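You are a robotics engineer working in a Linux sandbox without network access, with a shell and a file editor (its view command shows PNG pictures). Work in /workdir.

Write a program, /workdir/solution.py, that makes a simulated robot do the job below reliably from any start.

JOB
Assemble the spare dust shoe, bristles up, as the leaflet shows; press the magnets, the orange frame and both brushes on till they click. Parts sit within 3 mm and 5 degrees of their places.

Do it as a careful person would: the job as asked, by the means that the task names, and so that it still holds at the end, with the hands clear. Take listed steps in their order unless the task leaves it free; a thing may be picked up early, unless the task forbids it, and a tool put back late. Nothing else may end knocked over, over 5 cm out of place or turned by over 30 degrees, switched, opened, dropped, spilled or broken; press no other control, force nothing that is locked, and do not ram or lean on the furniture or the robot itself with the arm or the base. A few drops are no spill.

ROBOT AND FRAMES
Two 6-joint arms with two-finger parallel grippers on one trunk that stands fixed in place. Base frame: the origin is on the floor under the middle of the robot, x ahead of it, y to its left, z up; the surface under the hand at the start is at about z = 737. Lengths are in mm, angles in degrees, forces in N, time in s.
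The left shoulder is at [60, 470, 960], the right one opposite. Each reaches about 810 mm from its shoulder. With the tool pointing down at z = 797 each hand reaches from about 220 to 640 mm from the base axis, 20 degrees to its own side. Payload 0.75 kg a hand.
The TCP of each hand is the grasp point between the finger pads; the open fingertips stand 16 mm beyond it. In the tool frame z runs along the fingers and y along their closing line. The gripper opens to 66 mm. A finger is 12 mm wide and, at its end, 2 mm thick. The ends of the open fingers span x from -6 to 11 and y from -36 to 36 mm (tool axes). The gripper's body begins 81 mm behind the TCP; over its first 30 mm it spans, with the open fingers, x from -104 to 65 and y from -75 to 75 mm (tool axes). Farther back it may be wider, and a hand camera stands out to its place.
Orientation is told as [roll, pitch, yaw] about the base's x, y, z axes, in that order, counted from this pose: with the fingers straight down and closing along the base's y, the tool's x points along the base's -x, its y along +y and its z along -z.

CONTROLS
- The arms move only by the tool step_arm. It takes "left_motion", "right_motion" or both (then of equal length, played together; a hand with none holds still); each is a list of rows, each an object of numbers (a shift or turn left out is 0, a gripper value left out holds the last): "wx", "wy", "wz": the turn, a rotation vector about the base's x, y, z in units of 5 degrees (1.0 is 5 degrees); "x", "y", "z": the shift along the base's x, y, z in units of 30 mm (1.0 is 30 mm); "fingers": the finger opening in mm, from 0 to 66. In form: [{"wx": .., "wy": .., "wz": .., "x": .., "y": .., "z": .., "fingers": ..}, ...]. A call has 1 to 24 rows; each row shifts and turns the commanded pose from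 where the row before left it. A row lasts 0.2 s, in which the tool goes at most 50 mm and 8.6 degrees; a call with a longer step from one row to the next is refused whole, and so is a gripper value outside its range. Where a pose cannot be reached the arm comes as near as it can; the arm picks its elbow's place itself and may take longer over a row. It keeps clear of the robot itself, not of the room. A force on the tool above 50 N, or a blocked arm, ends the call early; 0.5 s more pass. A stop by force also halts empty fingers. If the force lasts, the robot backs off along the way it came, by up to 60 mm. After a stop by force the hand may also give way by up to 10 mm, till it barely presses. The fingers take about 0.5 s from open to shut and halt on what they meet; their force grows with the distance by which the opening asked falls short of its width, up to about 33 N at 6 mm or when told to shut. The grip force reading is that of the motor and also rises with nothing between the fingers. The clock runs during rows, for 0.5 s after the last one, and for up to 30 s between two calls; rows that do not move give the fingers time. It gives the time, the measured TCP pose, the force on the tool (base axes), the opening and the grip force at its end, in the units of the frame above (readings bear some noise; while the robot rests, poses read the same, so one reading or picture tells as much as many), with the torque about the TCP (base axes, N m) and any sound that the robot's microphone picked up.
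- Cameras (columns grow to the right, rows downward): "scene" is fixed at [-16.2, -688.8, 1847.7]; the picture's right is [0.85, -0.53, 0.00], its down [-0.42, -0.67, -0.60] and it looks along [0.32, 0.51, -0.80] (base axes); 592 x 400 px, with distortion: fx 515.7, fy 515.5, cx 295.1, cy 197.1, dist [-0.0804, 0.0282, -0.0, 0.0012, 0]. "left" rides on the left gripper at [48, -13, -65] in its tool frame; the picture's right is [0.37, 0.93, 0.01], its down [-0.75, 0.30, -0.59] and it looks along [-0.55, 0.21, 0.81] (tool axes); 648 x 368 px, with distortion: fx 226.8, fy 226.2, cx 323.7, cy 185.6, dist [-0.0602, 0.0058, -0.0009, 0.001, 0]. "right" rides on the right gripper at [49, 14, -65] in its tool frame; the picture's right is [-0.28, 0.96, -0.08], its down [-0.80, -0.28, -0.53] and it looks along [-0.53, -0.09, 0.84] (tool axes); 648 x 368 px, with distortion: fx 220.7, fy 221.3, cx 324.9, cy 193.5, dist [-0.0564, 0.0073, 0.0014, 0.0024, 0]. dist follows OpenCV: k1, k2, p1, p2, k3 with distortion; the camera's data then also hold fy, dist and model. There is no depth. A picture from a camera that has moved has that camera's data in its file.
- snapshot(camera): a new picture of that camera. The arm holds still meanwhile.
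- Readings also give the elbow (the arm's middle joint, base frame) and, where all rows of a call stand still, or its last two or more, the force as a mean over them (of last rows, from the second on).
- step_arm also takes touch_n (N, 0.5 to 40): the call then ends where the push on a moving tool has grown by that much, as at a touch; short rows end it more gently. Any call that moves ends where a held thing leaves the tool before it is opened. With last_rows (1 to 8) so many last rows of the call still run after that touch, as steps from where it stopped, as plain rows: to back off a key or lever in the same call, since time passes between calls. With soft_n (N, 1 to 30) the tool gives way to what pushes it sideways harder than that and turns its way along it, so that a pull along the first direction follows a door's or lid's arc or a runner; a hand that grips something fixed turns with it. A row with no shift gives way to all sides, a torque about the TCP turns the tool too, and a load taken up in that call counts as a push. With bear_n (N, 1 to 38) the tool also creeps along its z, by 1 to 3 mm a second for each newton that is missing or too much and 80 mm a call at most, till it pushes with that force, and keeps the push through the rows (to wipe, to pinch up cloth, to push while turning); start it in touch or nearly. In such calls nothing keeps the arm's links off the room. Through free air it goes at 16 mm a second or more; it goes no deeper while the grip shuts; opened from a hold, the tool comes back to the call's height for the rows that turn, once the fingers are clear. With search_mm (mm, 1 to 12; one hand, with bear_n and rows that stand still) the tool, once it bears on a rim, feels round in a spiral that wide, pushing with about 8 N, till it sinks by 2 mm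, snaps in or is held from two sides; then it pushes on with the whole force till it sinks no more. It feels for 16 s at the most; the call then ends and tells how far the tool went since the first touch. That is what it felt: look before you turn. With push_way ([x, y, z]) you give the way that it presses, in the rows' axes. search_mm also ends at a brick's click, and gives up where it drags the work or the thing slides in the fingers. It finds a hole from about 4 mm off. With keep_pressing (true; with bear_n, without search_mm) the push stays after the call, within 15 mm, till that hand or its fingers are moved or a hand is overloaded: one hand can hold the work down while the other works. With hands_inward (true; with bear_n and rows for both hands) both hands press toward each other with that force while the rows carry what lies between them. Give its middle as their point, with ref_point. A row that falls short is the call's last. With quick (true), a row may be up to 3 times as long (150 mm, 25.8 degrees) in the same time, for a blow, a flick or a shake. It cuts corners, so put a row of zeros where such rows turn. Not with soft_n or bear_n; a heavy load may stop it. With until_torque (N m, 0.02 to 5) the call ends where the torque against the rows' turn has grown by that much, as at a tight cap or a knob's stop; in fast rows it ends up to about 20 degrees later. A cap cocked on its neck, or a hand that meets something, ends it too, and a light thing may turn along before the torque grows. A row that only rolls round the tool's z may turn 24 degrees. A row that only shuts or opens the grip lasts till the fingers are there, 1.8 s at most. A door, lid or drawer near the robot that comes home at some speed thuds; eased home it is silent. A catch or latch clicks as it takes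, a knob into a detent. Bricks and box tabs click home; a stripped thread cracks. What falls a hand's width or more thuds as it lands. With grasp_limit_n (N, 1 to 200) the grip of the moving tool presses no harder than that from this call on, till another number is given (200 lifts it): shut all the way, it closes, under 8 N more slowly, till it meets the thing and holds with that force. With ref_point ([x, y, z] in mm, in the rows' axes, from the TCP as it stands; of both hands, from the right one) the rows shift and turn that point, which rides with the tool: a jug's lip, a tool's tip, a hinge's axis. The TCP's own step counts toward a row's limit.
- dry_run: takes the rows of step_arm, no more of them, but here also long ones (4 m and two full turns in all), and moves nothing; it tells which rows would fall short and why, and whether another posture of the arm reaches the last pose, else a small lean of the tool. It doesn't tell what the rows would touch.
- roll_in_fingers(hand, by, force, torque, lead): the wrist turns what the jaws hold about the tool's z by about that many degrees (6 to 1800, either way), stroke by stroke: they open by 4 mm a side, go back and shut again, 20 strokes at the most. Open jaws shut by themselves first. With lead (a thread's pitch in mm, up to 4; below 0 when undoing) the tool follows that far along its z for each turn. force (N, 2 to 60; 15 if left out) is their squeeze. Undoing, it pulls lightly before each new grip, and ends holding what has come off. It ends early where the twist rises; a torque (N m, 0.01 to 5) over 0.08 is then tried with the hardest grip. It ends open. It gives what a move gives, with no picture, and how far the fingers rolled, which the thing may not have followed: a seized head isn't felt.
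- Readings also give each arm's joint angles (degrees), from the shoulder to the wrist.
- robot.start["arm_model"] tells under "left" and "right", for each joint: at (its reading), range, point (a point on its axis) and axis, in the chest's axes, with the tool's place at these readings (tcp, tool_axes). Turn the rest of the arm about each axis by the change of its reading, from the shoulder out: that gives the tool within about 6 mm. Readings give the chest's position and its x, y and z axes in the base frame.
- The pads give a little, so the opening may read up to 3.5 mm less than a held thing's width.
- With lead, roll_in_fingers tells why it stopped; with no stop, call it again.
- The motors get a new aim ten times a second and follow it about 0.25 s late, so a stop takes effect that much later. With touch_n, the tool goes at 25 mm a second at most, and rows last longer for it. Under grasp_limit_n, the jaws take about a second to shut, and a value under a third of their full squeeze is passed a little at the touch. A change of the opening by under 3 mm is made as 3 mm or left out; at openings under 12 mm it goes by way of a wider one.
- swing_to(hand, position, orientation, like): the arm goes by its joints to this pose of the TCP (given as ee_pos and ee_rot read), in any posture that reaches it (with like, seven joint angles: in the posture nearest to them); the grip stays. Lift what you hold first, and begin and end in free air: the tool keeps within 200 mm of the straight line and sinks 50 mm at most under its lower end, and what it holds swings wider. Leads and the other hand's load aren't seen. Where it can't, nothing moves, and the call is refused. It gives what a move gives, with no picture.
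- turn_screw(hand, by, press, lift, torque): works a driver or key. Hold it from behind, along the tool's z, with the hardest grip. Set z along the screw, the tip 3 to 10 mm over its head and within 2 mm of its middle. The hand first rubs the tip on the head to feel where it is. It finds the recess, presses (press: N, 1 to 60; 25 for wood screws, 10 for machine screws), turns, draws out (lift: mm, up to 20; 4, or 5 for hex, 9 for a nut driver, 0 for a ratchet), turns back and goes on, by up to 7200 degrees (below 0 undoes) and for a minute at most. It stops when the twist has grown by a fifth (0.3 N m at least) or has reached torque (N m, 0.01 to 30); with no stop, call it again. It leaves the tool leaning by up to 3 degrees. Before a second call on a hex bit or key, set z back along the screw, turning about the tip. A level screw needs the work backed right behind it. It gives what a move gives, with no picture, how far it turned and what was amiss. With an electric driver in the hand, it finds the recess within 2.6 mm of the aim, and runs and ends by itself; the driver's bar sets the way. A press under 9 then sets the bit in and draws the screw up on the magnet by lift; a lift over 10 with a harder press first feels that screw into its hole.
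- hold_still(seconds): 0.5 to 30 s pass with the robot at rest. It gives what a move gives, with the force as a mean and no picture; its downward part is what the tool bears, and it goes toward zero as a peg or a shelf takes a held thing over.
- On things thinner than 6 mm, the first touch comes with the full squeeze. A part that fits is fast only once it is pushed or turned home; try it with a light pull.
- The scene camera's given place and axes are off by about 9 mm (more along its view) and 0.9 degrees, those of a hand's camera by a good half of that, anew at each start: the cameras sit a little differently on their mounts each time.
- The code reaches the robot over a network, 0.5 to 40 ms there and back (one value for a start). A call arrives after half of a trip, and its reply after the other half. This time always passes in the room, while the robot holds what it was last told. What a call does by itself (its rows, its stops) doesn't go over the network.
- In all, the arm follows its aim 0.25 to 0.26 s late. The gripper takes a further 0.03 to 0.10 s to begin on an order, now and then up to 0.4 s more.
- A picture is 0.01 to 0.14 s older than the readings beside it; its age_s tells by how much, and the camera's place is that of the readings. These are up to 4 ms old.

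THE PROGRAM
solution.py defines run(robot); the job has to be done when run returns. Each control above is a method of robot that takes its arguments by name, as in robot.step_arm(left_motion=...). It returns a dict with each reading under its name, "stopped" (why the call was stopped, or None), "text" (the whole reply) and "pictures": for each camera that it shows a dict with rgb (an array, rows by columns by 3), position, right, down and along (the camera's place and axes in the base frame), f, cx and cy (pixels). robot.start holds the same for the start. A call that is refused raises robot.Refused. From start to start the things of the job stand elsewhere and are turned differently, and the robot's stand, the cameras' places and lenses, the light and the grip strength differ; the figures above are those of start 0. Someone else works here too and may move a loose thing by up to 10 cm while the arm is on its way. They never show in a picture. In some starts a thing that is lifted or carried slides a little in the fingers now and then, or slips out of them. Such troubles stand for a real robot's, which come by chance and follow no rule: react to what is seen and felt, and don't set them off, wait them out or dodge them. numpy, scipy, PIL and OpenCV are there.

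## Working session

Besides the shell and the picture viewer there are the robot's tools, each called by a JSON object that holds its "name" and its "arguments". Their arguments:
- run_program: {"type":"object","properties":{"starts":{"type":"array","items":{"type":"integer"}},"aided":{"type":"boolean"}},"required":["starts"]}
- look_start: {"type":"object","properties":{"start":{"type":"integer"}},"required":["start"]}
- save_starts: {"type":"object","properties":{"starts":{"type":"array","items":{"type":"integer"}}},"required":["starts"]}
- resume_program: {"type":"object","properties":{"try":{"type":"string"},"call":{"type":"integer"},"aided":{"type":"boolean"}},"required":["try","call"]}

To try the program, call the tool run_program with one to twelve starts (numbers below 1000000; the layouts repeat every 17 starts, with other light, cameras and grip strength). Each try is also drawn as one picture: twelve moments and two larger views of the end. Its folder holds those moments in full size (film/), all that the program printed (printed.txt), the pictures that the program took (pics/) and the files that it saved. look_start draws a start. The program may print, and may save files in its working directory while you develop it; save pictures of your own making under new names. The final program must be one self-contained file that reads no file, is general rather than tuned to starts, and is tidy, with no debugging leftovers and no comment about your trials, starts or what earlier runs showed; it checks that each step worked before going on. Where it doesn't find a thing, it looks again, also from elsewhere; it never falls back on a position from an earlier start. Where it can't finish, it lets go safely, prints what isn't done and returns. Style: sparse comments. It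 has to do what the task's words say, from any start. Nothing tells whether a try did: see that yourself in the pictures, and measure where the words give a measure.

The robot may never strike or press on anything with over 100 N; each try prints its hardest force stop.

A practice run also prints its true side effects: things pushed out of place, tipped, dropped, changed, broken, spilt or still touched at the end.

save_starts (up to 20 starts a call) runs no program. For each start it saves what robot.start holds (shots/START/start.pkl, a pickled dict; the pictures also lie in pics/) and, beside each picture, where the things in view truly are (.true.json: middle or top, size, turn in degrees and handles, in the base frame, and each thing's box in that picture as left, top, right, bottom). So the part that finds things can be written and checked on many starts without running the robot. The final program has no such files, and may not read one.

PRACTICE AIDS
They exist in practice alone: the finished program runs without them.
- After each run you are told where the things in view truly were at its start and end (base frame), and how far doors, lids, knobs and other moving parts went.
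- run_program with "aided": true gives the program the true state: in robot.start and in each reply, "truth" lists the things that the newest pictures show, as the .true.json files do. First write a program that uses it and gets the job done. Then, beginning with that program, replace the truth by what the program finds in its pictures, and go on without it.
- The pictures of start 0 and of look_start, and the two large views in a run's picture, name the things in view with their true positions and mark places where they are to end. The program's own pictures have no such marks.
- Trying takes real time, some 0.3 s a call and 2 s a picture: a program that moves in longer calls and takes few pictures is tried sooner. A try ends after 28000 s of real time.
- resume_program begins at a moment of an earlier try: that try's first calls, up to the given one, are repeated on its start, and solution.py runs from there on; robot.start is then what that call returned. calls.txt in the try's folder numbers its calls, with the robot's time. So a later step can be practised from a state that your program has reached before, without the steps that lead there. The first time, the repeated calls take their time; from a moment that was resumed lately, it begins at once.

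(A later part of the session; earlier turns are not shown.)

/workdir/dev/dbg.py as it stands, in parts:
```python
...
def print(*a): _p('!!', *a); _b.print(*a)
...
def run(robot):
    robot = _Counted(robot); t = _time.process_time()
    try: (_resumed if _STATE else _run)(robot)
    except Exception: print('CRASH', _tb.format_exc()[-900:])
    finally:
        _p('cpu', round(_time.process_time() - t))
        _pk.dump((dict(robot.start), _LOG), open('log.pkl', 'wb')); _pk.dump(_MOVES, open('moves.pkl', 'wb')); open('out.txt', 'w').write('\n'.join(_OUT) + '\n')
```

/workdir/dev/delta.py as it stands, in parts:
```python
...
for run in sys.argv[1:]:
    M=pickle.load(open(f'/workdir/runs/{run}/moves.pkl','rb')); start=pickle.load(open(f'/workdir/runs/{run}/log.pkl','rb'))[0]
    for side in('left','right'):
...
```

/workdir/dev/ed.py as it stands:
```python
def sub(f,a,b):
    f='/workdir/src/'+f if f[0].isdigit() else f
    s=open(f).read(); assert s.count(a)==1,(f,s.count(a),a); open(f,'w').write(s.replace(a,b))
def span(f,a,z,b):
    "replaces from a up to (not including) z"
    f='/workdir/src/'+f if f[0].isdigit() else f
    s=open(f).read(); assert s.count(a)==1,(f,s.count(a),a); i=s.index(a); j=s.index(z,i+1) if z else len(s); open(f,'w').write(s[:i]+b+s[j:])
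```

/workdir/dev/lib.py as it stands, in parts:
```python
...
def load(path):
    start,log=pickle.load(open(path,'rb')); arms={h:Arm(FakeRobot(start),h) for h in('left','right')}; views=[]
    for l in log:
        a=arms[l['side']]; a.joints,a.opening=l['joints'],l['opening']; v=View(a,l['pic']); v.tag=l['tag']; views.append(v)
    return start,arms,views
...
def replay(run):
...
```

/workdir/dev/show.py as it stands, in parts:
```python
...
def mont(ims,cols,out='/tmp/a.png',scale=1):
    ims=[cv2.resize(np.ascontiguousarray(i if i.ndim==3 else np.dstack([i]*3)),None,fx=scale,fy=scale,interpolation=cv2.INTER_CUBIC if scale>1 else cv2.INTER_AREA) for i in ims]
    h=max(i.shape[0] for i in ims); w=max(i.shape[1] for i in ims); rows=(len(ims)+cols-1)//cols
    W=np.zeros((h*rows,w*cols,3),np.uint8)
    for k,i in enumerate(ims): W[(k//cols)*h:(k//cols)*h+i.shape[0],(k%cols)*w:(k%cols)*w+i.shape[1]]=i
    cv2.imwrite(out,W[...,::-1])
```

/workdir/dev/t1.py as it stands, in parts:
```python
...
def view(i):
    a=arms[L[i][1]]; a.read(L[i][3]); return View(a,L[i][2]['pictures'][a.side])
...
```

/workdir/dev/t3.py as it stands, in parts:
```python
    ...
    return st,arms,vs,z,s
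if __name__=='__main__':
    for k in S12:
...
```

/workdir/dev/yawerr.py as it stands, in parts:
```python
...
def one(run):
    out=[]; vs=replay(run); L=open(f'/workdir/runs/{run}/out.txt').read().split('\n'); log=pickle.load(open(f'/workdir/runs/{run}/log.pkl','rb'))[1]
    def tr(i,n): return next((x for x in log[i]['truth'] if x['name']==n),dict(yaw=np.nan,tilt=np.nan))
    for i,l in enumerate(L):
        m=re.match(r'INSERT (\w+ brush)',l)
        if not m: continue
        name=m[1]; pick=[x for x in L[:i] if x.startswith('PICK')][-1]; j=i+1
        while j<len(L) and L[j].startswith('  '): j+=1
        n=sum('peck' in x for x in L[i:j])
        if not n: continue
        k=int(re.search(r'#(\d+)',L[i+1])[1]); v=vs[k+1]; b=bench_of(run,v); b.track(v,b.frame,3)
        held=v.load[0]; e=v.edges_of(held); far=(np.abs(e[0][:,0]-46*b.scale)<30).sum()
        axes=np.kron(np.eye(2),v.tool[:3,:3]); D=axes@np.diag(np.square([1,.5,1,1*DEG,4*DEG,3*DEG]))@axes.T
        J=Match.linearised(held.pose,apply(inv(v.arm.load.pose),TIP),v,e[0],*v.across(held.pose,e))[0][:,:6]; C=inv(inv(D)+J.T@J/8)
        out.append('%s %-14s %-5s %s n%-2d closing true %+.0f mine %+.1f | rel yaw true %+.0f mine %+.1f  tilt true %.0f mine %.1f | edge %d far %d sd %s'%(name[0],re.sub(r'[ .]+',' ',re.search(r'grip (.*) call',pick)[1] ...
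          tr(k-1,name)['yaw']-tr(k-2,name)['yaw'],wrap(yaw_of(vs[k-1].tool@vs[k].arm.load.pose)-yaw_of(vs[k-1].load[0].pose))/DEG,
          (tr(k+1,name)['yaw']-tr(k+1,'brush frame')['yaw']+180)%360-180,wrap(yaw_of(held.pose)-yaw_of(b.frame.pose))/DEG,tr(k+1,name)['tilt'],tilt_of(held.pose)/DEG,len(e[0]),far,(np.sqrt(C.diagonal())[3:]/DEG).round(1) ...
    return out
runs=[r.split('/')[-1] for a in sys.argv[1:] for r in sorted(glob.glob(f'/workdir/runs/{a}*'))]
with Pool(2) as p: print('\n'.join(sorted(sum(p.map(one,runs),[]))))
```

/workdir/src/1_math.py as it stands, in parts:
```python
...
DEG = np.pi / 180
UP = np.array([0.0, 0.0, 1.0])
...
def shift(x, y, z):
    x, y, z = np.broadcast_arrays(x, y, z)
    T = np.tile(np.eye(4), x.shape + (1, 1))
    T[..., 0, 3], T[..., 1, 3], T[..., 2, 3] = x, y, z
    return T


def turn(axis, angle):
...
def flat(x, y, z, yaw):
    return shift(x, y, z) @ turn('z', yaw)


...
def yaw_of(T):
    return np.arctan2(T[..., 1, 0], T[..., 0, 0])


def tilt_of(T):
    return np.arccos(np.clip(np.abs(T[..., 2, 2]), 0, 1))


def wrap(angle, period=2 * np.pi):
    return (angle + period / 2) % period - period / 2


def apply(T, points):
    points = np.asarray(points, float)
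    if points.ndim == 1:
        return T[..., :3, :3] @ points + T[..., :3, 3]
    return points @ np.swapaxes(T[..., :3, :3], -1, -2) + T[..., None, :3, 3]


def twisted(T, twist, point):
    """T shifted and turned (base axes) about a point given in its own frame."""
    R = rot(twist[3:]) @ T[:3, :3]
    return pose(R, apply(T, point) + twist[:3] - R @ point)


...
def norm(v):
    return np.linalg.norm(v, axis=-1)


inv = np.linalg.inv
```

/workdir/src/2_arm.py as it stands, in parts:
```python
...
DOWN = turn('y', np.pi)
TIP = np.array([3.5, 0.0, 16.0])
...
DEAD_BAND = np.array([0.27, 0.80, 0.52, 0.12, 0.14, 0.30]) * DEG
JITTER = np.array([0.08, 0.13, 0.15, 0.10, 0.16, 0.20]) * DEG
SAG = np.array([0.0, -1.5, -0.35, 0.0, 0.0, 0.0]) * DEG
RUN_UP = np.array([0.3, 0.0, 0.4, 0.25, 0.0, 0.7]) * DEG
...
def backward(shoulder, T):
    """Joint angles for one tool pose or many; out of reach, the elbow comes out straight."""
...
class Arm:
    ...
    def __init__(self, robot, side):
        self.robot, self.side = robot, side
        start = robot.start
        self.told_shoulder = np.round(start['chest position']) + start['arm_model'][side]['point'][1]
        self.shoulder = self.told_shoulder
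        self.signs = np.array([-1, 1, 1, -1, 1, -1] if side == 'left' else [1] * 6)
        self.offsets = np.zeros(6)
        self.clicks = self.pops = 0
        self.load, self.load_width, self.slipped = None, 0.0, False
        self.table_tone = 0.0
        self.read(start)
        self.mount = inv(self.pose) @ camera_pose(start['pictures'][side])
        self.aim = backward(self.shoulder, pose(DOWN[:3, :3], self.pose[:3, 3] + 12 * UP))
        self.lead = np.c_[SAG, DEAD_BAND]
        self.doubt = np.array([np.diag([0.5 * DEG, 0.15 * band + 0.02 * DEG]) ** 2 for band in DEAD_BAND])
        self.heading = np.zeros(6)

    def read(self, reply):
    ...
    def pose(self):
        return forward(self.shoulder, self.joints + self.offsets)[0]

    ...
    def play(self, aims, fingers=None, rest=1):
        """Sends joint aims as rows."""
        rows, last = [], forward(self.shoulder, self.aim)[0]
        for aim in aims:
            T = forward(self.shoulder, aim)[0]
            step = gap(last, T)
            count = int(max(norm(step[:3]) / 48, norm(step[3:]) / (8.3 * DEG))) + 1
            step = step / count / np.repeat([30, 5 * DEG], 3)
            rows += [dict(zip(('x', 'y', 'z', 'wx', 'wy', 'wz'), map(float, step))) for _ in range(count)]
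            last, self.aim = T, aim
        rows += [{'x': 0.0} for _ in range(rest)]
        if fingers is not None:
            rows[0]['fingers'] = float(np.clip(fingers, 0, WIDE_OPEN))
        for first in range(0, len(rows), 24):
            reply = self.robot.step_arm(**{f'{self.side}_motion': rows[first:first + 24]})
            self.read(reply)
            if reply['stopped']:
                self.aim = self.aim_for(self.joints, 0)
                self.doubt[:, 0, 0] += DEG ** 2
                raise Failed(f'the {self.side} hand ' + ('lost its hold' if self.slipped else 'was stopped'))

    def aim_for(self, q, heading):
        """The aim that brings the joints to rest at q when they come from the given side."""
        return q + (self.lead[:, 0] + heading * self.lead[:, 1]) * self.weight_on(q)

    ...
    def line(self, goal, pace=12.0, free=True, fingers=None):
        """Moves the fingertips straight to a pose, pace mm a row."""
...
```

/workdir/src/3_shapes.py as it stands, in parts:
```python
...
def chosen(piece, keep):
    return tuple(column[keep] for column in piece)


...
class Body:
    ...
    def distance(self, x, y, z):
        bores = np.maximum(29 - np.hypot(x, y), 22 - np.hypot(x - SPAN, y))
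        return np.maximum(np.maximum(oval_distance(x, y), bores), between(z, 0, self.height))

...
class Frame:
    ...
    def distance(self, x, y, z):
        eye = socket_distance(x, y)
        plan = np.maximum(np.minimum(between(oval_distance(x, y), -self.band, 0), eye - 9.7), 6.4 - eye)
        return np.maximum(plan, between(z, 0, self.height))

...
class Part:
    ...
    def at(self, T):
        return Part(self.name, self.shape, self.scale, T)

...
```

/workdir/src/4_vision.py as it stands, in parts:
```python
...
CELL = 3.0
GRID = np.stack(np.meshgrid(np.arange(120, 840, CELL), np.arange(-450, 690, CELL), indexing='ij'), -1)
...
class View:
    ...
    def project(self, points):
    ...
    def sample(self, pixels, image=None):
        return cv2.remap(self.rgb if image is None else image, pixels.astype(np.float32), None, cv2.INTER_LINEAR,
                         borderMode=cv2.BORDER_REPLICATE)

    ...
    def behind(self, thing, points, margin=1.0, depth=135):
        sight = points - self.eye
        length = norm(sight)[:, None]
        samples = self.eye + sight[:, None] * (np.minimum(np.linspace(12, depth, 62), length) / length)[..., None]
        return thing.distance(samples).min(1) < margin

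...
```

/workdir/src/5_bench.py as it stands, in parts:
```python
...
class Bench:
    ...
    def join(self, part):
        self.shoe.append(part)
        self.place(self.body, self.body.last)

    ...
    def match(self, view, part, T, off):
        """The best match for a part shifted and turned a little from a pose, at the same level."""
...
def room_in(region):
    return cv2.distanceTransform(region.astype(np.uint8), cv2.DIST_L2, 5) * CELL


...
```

```bash
cd /workdir/dev && python3 - <<'E'
from ed import *
sub('2_arm.py','''        self.aim = backward(self.shoulder, pose(DOWN[:3, :3], self.pose[:3, 3] + 12 * UP))
        self.lead = np.c_[SAG, DEAD_BAND]
        self.doubt = np.array([np.diag([0.5 * DEG, 0.15 * band + 0.02 * DEG]) ** 2 for band in DEAD_BAND])
        self.heading = np.zeros(6)
''','''        self.start_afresh()
        self.aim = backward(self.shoulder, pose(DOWN[:3, :3], self.pose[:3, 3] + 10 * UP))

    def start_afresh(self):
        """Takes the robot to be aiming at where the arm rests."""
        self.lead = np.c_[SAG, DEAD_BAND]
        self.doubt = np.array([np.diag([0.5 * DEG, 0.15 * band + 0.02 * DEG]) ** 2 for band in DEAD_BAND])
        self.heading = np.zeros(6)
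        self.aim = self.aim_for(self.joints, 0)
''')
sub('2_arm.py','''                self.aim = self.aim_for(self.joints, 0)
                self.doubt[:, 0, 0] += DEG ** 2
''','''                self.start_afresh()
''')
sub('2_arm.py','SAG = np.array([0.0, -1.5, -0.35, 0.0, 0.0, 0.0]) * DEG','SAG = np.array([0.0, -1.3, -0.5, 0.0, 0.1, 0.0]) * DEG')
sub('5_bench.py','cv2.DIST_L2, 5) * CELL','cv2.DIST_L2, 5).clip(0, len(GRID)) * CELL')
E
cat > photo.py <<'E'
import sys,re,time; from lib import *
from multiprocessing import Pool
def rays(view,step):
    rows, columns = view.rgb.shape[:2]
    pixels = np.stack(np.meshgrid(np.arange(1.5, columns, step), np.arange(1.5, rows, step)), -1)
    K = np.array([[view.focal[0], 0, view.centre[0]], [0, view.focal[1], view.centre[1]], [0, 0, 1]])
    plain = cv2.undistortPoints(pixels.reshape(-1, 1, 2), K, view.lens).reshape(-1, 2)
    return apply(view.pose, np.c_[plain, np.ones(len(plain))] * 250)
def slid(first,load,view):
    far=rays(first,4); d=(far-first.eye)/norm(far-first.eye)[:,None]
    S=first.eye+d[:,None]*np.arange(12,130,1.5)[:,None]
    hit=load.distance(S)<2.5
    P=S[np.arange(len(S)),hit.argmax(1)][hit.any(1)]
    P=P[~first.behind(first.fingers,P,2.5)]
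    P=P[::len(P)//900+1]
    def tone(v,s): return cv2.GaussianBlur(np.log(v.rgb[...,1].clip(12,100)),(0,0),s)
    def move(x): return first.tool@shift(TIP[0]+x[...,0],0,TIP[2]-5+x[...,1])@turn('y',x[...,2]*DEG)@shift(-TIP[0],0,5-TIP[2])@inv(first.tool)
    def unit(a): a=a-a.mean(-1,keepdims=True); return a/(norm(a)[...,None]+1e-6)
    x=np.zeros(3)
    for s,span,n in((5,[3,6,30],[3,5,41]),(2.5,[2,2,3],[5,5,7]),(1.2,[1,1,1.2],[5,5,7]),(1.0,[.4,.4,.5],[5,5,7])):
        X=x+np.array(list(itertools.product(*[np.linspace(-a,a,k) for a,k in zip(span,n)])))
        ref=unit(first.sample(first.project(P[None]),tone(first,s)))[0]
        c=unit(first.sample(first.project(apply(move(X),P)),tone(view,s)))@ref
        k=(c-0.004*np.abs(X[:,:2]).sum(1)).argmax(); x=X[k]
    return x,c[k],inv(first.tool)@move(x)@load.pose
def one(run):
    out=[]; vs=replay(run); L=open(f'/workdir/runs/{run}/out.txt').read().split('\n'); log=pickle.load(open(f'/workdir/runs/{run}/log.pkl','rb'))[1]
    def tr(i,n): return next((x for x in log[i]['truth'] if x['name']==n),dict(yaw=np.nan,tilt=np.nan))
    for i,l in enumerate(L):
        m=re.match(r'INSERT (\w+ brush)',l)
        if not m: continue
        name=m[1]; k=int(re.search(r'#(\d+)',L[i+1])[1]); first=vs[k-1]; load=first.load[0]
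        T=first.tool@vs[k].arm.load.pose; load=load.at(flat(*T[:2,3],load.pose[2,3],yaw_of(T)))
        s='%s %s #%d t%d:'%(run[1:].replace('start',''),name[0],k,tr(k-1,name)['tilt'])
        for v in vs[k:k+4]:
            if not v.load: break
            x,c,H=slid(first,load,v); s+=' | %s c%.2f tilt %.1f/%.0f'%(re.sub(' +',' ',str(x.round(1))),c,tilt_of(v.tool@H)/DEG,tr(v.index,name)['tilt'])
        out.append(s)
    return out
if __name__=='__main__':
    runs=[r.split('/')[-1] for a in sys.argv[1:] for r in sorted(glob.glob(f'/workdir/runs/{a}*'))]
    with Pool(2) as p: print('\n'.join(sum(p.map(one,runs),[])))
E
time python3 photo.py 025 026
```

```text
25_13 w #71 t0: | [0.2 0.2 0. ] c0.64 tilt 6.6/7 | [0.5 0.7 0.5] c0.71 tilt 4.7/5
25_13 n #89 t1: | [-0.3 0. -0.1] c0.84 tilt 0.4/1 | [0. 0.2 0.4] c0.84 tilt 0.8/1
25_14 w #103 t0: | [ 0. -0.3 0.7] c0.69 tilt 1.4/1 | [0.3 0.2 1.1] c0.56 tilt 1.1/1
25_14 n #110 t0: | [-0.5 -4.2 -1.8] c0.67 tilt 1.3/2 | [ 0. -3.3 -0.6] c0.59 tilt 0.6/2
25_15 w #116 t0: | [ 6. -7.8 -15.5] c0.41 tilt 22.5/7 | [ 5.8 -8.9 -15.7] c0.41 tilt 23.0/7
25_15 n #127 t1: | [0. 1.8 1.1] c0.64 tilt 2.8/3 | [ 1.2 -3.3 1.1] c0.65 tilt 1.2/2
25_7 w #84 t0: | [0. 0. 0.] c0.78 tilt 0.9/1 | [0. 0. 0.] c0.72 tilt 0.7/0
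25_7 n #91 t0: | [0. 0. 0.] c0.72 tilt 0.9/1 | [-0.1 0. -0.1] c0.72 tilt 0.7/1
25_8 w #94 t0: | [ 1. 0. 14.3] c0.54 tilt 15.5/1 | [-6.2 1.3 11.3] c0.56 tilt 12.9/2
25_8 n #105 t0: | [-0.3 0. -0.4] c0.81 tilt 1.1/0 | [-0.6 -0.1 -0.9] c0.81 tilt 1.5/1
25_9 w #106 t0: | [0. 0. 0.] c0.72 tilt 0.8/1 | [0.2 0.2 0.2] c0.67 tilt 1.1/1
25_9 n #117 t0: | [0. 0. 0.] c0.80 tilt 0.6/1 | [-0.3 0. -0.4] c0.80 tilt 0.3/1
26_0 w #85 t0: | [2.7 0. 2.9] c0.42 tilt 4.2/1 | [4.2 0.7 6.7] c0.43 tilt 7.1/2 | [3.2 0. 0.7] c0.38 tilt 8.8/4 | [4.3 5.6 2.3] c0.51 tilt 20.0/9
26_0 n #94 t0: | [0.4 8.4 1.7] c0.65 tilt 1.9/1 | [0.4 8.9 1.7] c0.75 tilt 2.4/3
26_1 w #86 t0: | [0.1 0.1 0.3] c0.78 tilt 0.3/0 | [0. 0. 0.2] c0.81 tilt 0.2/0
26_1 n #93 t0: | [ 0. 0. -0.2] c0.74 tilt 0.3/1 | [0. 0.3 0.1] c0.70 tilt 0.3/0
26_10 w #136 t0: | [-0.5 -0.8 -0.9] c0.77 tilt 1.5/0 | [-0.3 -0.5 -0.6] c0.72 tilt 0.7/0
26_10 n #143 t1: | [-0.2 0.6 -0.8] c0.65 tilt 0.7/1 | [-0.5 1.3 -1. ] c0.66 tilt 0.8/1
26_11 w #76 t0: | [ 2. -4.9 2. ] c0.54 tilt 1.6/0 | [1.5 0.7 2.9] c0.49 tilt 2.9/0
26_11 n #87 t1: | [-0.2 5.3 -1.3] c0.65 tilt 1.8/1 | [ 0. 8.8 -0.2] c0.68 tilt 1.6/0 | [-0.7 8.6 -2.4] c0.66 tilt 3.9/3 | [-0.2 5.5 -1.9] c0.58 tilt 3.4/3
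26_16 w #127 t0: | [0.3 0.3 0.4] c0.48 tilt 1.9/2 | [ 0. 0. -0.1] c0.51 tilt 3.4/3
26_16 w #156 t18: | [ 6.2 5.4 11.4] c0.41 tilt 12.5/19 | [ 6.2 5.4 11.4] c0.42 tilt 12.9/19
26_2 w #67 t2: | [ 1.2 -0.8 1.3] c0.87 tilt 0.6/2 | [ 1.2 -0.8 1.3] c0.86 tilt 2.4/3
26_2 w #89 t0: | [-0.4 -0.4 -0.5] c0.85 tilt 0.5/0 | [-0.2 -0.2 -0.2] c0.82 tilt 0.7/1 | [-0.5 -0.2 -1.3] c0.73 tilt 1.9/1 | [-0.3 -0.3 -0.5] c0.73 tilt 1.5/2
26_2 n #102 t1: | [ 0. -0.1 -0.1] c0.66 tilt 7.0/7 | [ 0. 0. -0.1] c0.71 tilt 7.1/7 | [ 1.1 -0.5 1.5] c0.71 tilt 5.4/2 | [ 1.8 -1.3 2. ] c0.73 tilt 4.4/2
26_2 n #120 t0: | [-1.8 0.5 5.5] c0.67 tilt 5.8/2 | [-0.2 -2. -0.7] c0.72 tilt 2.3/0
26_3 w #90 t0: | [0. 0. 0.] c0.82 tilt 0.8/1 | [0.2 0.2 0.2] c0.85 tilt 0.6/1
26_3 n #101 t2: | [-1.3 -0.3 -1.9] c0.80 tilt 2.6/1 | [-0.3 -0.5 -0. ] c0.83 tilt 1.3/0
26_5 w #85 t1: | [-0.3 -0.5 -0.4] c0.68 tilt 0.5/1 | [ 0. -0.1 0.2] c0.61 tilt 0.4/0
26_5 n #92 t2: | [-2.9 4.5 -1.1] c0.66 tilt 1.9/1 | [0.2 0. 0.2] c0.81 tilt 1.0/1
real	0m10.488s
user	0m15.555s
sys	0m3.997s
```

```bash
cd /workdir/dev && python3 - <<'E'
from ed import *
span('photo.py','    def tone(v,s)','    def move','''    def tone(v,s):
        g=np.log(v.rgb[...,1].clip(0,100)+10); d=cv2.GaussianBlur(g,(0,0),s)-cv2.GaussianBlur(g,(0,0),2.5*s)
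        return d/np.sqrt(cv2.GaussianBlur(d*d,(0,0),6)+.03**2)
''')
span('photo.py','    x=np.zeros(3)\n','def one','''    R=[]
    for first_stage in (0,2):
      x=np.zeros(3)
      for s,span,n in ((3,[3,6,30],[5,7,61]),(2,[1.5,1.5,2],[5,5,7]),(1.2,[.8,.8,1.2],[5,5,7]),(1.0,[.3,.3,.4],[5,5,7]))[first_stage:]:
        X=x+np.array(list(itertools.product(*[np.linspace(-a,a,k) for a,k in zip(span,n)])))
        ref=unit(first.sample(first.project(P[None]),tone(first,s)))[0]
        c=unit(first.sample(first.project(apply(move(X),P)),tone(view,s)))@ref
        k=(c-0.004*np.abs(X[:,:2]).sum(1)).argmax(); x=X[k]
      R.append((c[k],x))
    c,x=max(R,key=lambda r:r[0])
    return x,c,inv(first.tool)@move(x)@load.pose
''')
sub('photo.py','load.distance(S)<2.5','load.distance(S)<1.0')
E
time python3 photo.py 025 026
```

```text
25_13 w #71 t0: | [0.8 1. 0.9] c0.64 tilt 5.7/7 | [0.8 1.2 1.1] c0.61 tilt 4.1/5
25_13 n #89 t1: | [-0.2 -0.2 -0. ] c0.67 tilt 0.5/1 | [ 0.1 -0.1 0.4] c0.61 tilt 0.8/1
25_14 w #103 t0: | [-0.3 -0.7 0.3] c0.42 tilt 1.5/1 | [-0.3 -0.7 0.3] c0.34 tilt 1.1/1
25_14 n #110 t0: | [ 0.1 -0.6 0.4] c0.18 tilt 1.6/2 | [ 0.4 -0.4 0.8] c0.18 tilt 1.8/2
25_15 w #116 t0: | [0. 0. 0.] c0.62 tilt 7.1/7 | [0. 0. 0.] c0.66 tilt 7.3/7
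25_15 n #127 t1: | [-0.6 2.2 0.5] c0.28 tilt 2.2/3 | [-0.6 2. 0.3] c0.29 tilt 0.5/2
25_7 w #84 t0: | [0. 0. 0.] c0.81 tilt 0.9/1 | [0. 0. 0.] c0.80 tilt 0.7/0
25_7 n #91 t0: | [0. 0. 0.] c0.79 tilt 0.9/1 | [0. 0. 0.1] c0.79 tilt 0.6/1
25_8 w #94 t0: | [0. 0. 0.1] c0.76 tilt 1.5/1 | [-0.2 -0.2 -0.1] c0.76 tilt 1.6/2
25_8 n #105 t0: | [-0.3 0. -0.4] c0.67 tilt 1.0/0 | [-0.2 -0.2 -0.1] c0.66 tilt 1.0/1
25_9 w #106 t0: | [0.3 0.3 0.4] c0.61 tilt 0.9/1 | [0.1 0.3 0.1] c0.60 tilt 1.1/1
25_9 n #117 t0: | [0. 0. 0.] c0.80 tilt 0.6/1 | [0. 0. 0.] c0.79 tilt 0.3/1
26_0 w #85 t0: | [-0.2 7.8 -2.1] c0.25 tilt 1.5/1 | [-0.4 7.8 -2.4] c0.22 tilt 2.6/2 | [ 2.2 0.1 -0.8] c0.13 tilt 7.4/4 | [ 0.5 -1.5 -3.5] c0.11 tilt 14.3/9
26_0 n #94 t0: | [-0.1 1.2 -0.9] c0.19 tilt 0.7/1 | [-0.1 1.2 -0.9] c0.14 tilt 4.9/3
26_1 w #86 t0: | [-0.3 -0.3 -0.1] c0.80 tilt 0.1/0 | [-0.2 -0.2 -0. ] c0.80 tilt 0.2/0
26_1 n #93 t0: | [-0.2 -0.2 -0.3] c0.76 tilt 0.4/1 | [-0.2 -0.2 -0.3] c0.75 tilt 0.7/0
26_10 w #136 t0: | [0. 0. 0.] c0.81 tilt 0.6/0 | [0. 0. 0.] c0.81 tilt 0.4/0
26_10 n #143 t1: | [-0.3 -0.3 -0.5] c0.67 tilt 0.4/1 | [-0.2 -0.3 -0.4] c0.67 tilt 0.7/1
26_11 w #76 t0: | [-0.7 0.7 1.5] c0.16 tilt 1.1/0 | [-1.6 1.8 -0.3] c0.15 tilt 0.5/0
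26_11 n #87 t1: | [ 0.2 -4.6 -0.8] c0.14 tilt 1.3/1 | [ 0.1 -1.6 1.1] c0.13 tilt 0.6/0 | [ 0. -0.3 -2.3] c0.16 tilt 3.7/3 | [ 0.1 -1.1 -1.6] c0.16 tilt 3.1/3
26_16 w #127 t0: | [ 0. 0. -0.1] c0.68 tilt 2.4/2 | [ 0. 0. -0.1] c0.69 tilt 3.4/3
26_16 w #156 t18: | [ 1. 0.3 -1.6] c0.16 tilt 0.6/19 | [-1.5 0.8 7.9] c0.16 tilt 9.3/19
26_2 w #67 t2: | [ 0. -0.2 -0.1] c0.63 tilt 0.9/2 | [-0.3 -0.4 -0.5] c0.54 tilt 0.6/3
26_2 w #89 t0: | [-0.3 -0.3 -0.3] c0.71 tilt 0.3/0 | [-0.4 -0.4 -0.4] c0.67 tilt 0.9/1 | [ 0. 0.6 -0.7] c0.22 tilt 1.3/1 | [0. 0.7 0. ] c0.26 tilt 1.1/2
26_2 n #102 t1: | [0. 0. 0.] c0.71 tilt 6.8/7 | [0.1 0.1 0.3] c0.70 tilt 6.7/7 | [ 1. -0.3 1.3] c0.16 tilt 5.6/2 | [0.3 0.3 0.7] c0.18 tilt 5.8/2
26_2 n #120 t0: | [-1. 0.6 -0.8] c0.13 tilt 0.6/2 | [ 1.5 -2.4 1.9] c0.15 tilt 0.8/0
26_3 w #90 t0: | [0. 0. 0.] c0.92 tilt 0.8/1 | [0. 0. 0.] c0.93 tilt 0.7/1
26_3 n #101 t2: | [-0.3 -0.7 -0.1] c0.71 tilt 0.9/1 | [-0.3 -0.6 -0.1] c0.66 tilt 1.3/0
26_5 w #85 t1: | [-0.1 -0.1 0. ] c0.63 tilt 0.4/1 | [-0.1 -0.1 0. ] c0.58 tilt 0.4/0
26_5 n #92 t2: | [ 0. -0.4 -0.3] c0.54 tilt 1.2/1 | [ 0. -0.4 -0.3] c0.49 tilt 1.3/1
real	0m14.567s
user	0m23.541s
sys	0m4.273s
```

```bash
cd /workdir/dev && python3 - <<'E'
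from ed import *
span('photo.py','def slid','def one','''def slid(first,load,view,show=None):
    def tone(v):
        g=cv2.GaussianBlur(np.log(v.rgb[...,1].clip(0,100)+10),(0,0),.8); d=g-cv2.GaussianBlur(g,(0,0),10)
        return np.uint8(128+127*np.tanh(d/.5))
    a,b=tone(first),tone(view)
    pixels = np.stack(np.meshgrid(np.arange(1.5, 648, 8), np.arange(1.5, 368, 8)), -1).reshape(-1,2).astype(np.float32)
    far=rays(first,8); d=(far-first.eye)/norm(far-first.eye)[:,None]
    S=first.eye+d[:,None]*np.arange(12,130,1.0)[:,None]
    hit=load.distance(S)<0
    P=S[np.arange(len(S)),hit.argmax(1)]
    P,p=chosen((P,pixels),hit.any(1)&~first.behind(first.fingers,P,3))
    q,ok,err=cv2.calcOpticalFlowPyrLK(a,b,p,None,winSize=(21,21),maxLevel=3)
    r,ok2,_=cv2.calcOpticalFlowPyrLK(b,a,q,None,winSize=(21,21),maxLevel=3)
    good=(ok.ravel()>0)&(norm(r-p)<1)
    doubt=np.array([2,.5,2,2*DEG,6*DEG,1*DEG])
    def move(x): return first.tool@twisted(np.eye(4),x*doubt,TIP-[0,0,5])@inv(first.tool)
    def f(x): return (first.project(apply(move(x),P[good]))-q[good])
    x=np.zeros(6)
    for sc in (8,1.5): x=least_squares(lambda x:np.r_[f(x).ravel(),np.tile(x,12)],x,loss='cauchy',f_scale=sc).x
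    c=(norm(f(x))<2).sum()/len(p)
    if show is not None:
        im=np.uint8(255*(view.rgb/255)**.6)
        for u,w in zip(p[good],q[good]): cv2.line(im,tuple(u.astype(int)),tuple(w.astype(int)),(0,255,0))
        show+= [np.uint8(255*(first.rgb/255)**.6)[::-1,::-1][150:,200:],im[::-1,::-1][150:,200:]]
    return (x*doubt)[3:]/DEG,c,inv(first.tool)@move(x)@load.pose
''')
sub('photo.py',"tilt %.1f/%.0f'%(","tilt %.1f/%.0f yaw %+.1f'%(")
sub('photo.py',"tr(v.index,name)['tilt'])","tr(v.index,name)['tilt'],wrap(yaw_of(v.tool@H)-yaw_of(vs[v.index+1].parts['frame'].pose)-(tr(v.index,name)['yaw']-tr(v.index,'brush frame')['yaw'])*DEG)/DEG)")
sub('photo.py','vs[k:k+4]','vs[k+1:k+4]')
E
time python3 photo.py 025 026; python3 - <<'E'
from photo import *
S=[]
for run,a,b in [('026_start11',86,88),('026_start0',84,86),('026_start2',101,104)]:
    vs=replay(run); slid(vs[a],vs[a].load[0],vs[b],S)
mont([np.ascontiguousarray(s) for s in S],2)
E
```

```text
multiprocessing.pool.RemoteTraceback: 
"""
Traceback (most recent call last):
  File "/workdir/dev/photo.py", line 45, in one
    x,c,H=slid(first,load,v); s+=' | %s c%.2f tilt %.1f/%.0f yaw %+.1f'%(re.sub(' +',' ',str(x.round(1))),c,tilt_of(v.tool@H)/DEG,tr(v.index,name)['tilt'],wrap(yaw_of(v.tool@H)-yaw_of(vs[v.index+1].parts['frame'].pose)-(tr(v.index,name)['yaw']-tr(v.index,'brush frame')['yaw'])*DEG)/DEG)
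                                                                                                                                                                                        ~~^^^^^^^^^^^
IndexError: list index out of range
"""

The above exception was the direct cause of the following exception:

Traceback (most recent call last):
  File "/workdir/dev/photo.py", line 50, in <module>
    with Pool(2) as p: print('\n'.join(sum(p.map(one,runs),[])))
                                           ~~~~~^^^^^^^^^^
IndexError: list index out of range

real	0m4.762s
user	0m6.234s
sys	0m2.580s
```

View /tmp/a.png

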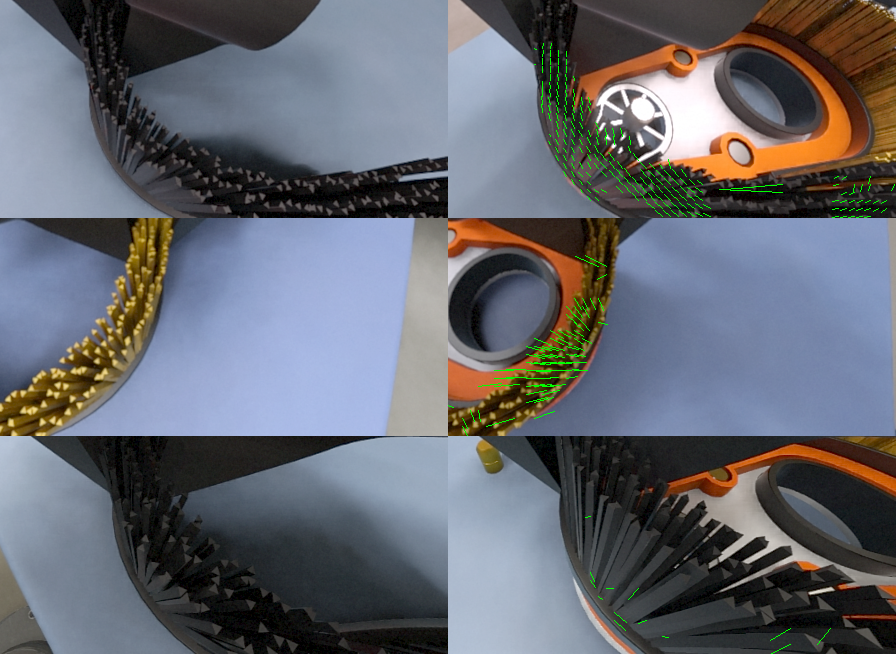

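```bash
cd /workdir/dev && sed -i 's/vs\[v.index+1\].parts/vs[min(len(vs)-1,v.index+1)].parts/' photo.py && python3 photo.py 025 026
```

```text
25_13 w #71 t0: | [-0.1 0.2 0.4] c0.70 tilt 4.9/5 yaw -0.6
25_13 n #89 t1: | [ 0. -0.1 -0.5] c0.87 tilt 0.8/1 yaw -1.0
25_14 w #103 t0: | [-0.5 0.2 0.9] c0.53 tilt 0.7/1 yaw +0.1
25_14 n #110 t0: | [-0.2 0.7 2.6] c0.26 tilt 1.6/2 yaw +0.1
25_15 w #116 t0: | [ 0.3 -0. 0.2] c0.59 tilt 7.3/7 yaw -2.8
25_15 n #127 t1: | [-0.5 0.8 3.1] c0.49 tilt 0.9/2 yaw +0.6
25_7 w #84 t0: | [-0.2 -0. 0. ] c0.68 tilt 0.5/0 yaw +0.2
25_7 n #91 t0: | [-0.1 -0.1 -0.1] c0.79 tilt 0.8/1 yaw +0.1
25_8 w #94 t0: | [-0.1 0.1 0.1] c0.79 tilt 1.8/2 yaw -0.2
25_8 n #105 t0: | [-0.1 -0.3 -0. ] c0.59 tilt 1.0/1 yaw +0.1
25_9 w #106 t0: | [-0.3 0.1 -0.3] c0.53 tilt 0.8/1 yaw -0.3
25_9 n #117 t0: | [ 0.2 0.1 -0. ] c0.62 tilt 0.6/1 yaw -0.4
26_0 w #85 t0: | [-1.3 -0.8 -1.1] c0.13 tilt 0.5/2 yaw -0.3 | [-1.8 -6.6 -0. ] c0.01 tilt 1.4/4 yaw -1.6 | [-3.2 -2.2 -1.2] c0.01 tilt 15.5/9 yaw +0.3
26_0 n #94 t0: | [-0.9 0.7 2.4] c0.35 tilt 3.6/3 yaw -0.7
26_1 w #86 t0: | [ 0. -0.1 -0.2] c0.80 tilt 0.2/0 yaw -0.8
26_1 n #93 t0: | [ 0.2 -0. 0.1] c0.78 tilt 0.4/0 yaw +0.2
26_10 w #136 t0: | [ 0. 0.1 -0.1] c0.58 tilt 0.4/0 yaw -1.0
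26_10 n #143 t1: | [-0.3 0. -0.1] c0.65 tilt 1.1/1 yaw -0.4
26_11 w #76 t0: | [ 0. -0. 3.3] c0.40 tilt 0.4/0 yaw +0.2
26_11 n #87 t1: | [-0.4 0.4 1.8] c0.46 tilt 1.3/0 yaw +0.9 | [ 1.9 -1.1 2. ] c0.19 tilt 2.8/3 yaw +0.6 | [ 1.1 -0.5 -1.6] c0.03 tilt 2.1/3 yaw +4.7
26_16 w #127 t0: | [0. 0.1 0.2] c0.74 tilt 3.2/3 yaw -0.4
26_16 w #156 t18: | [ 0.8 0.6 -3.3] c0.06 tilt 2.2/19 yaw +24.6
26_2 w #67 t2: | [0.1 0. 0.2] c0.69 tilt 1.1/3 yaw -0.3
26_2 w #89 t0: | [-0.1 -0. 0.3] c0.62 tilt 0.6/1 yaw -0.5 | [-1.7 -0.5 -0.4] c0.52 tilt 1.4/1 yaw +0.1 | [-1.6 0.1 -0.3] c0.54 tilt 1.9/2 yaw +0.4
26_2 n #102 t1: | [-0.1 0.1 0.1] c0.76 tilt 6.9/7 yaw +1.1 | [-0.7 1. -0.1] c0.00 tilt 5.9/2 yaw +1.1 | [-0.2 -1. -0.3] c0.01 tilt 7.4/2 yaw +3.8
26_2 n #120 t0: | [-0.1 2.3 -1.5] c0.47 tilt 1.1/0 yaw -0.4
26_3 w #90 t0: | [-0.1 0.1 0. ] c0.94 tilt 0.7/1 yaw -1.2
26_3 n #101 t2: | [-0. -0.2 0.4] c0.69 tilt 1.3/0 yaw +0.8
26_5 w #85 t1: | [-0.1 0.1 0.3] c0.41 tilt 0.3/0 yaw +0.3
26_5 n #92 t2: | [-0.5 -0.1 -0.1] c0.62 tilt 1.5/1 yaw +0.4
```

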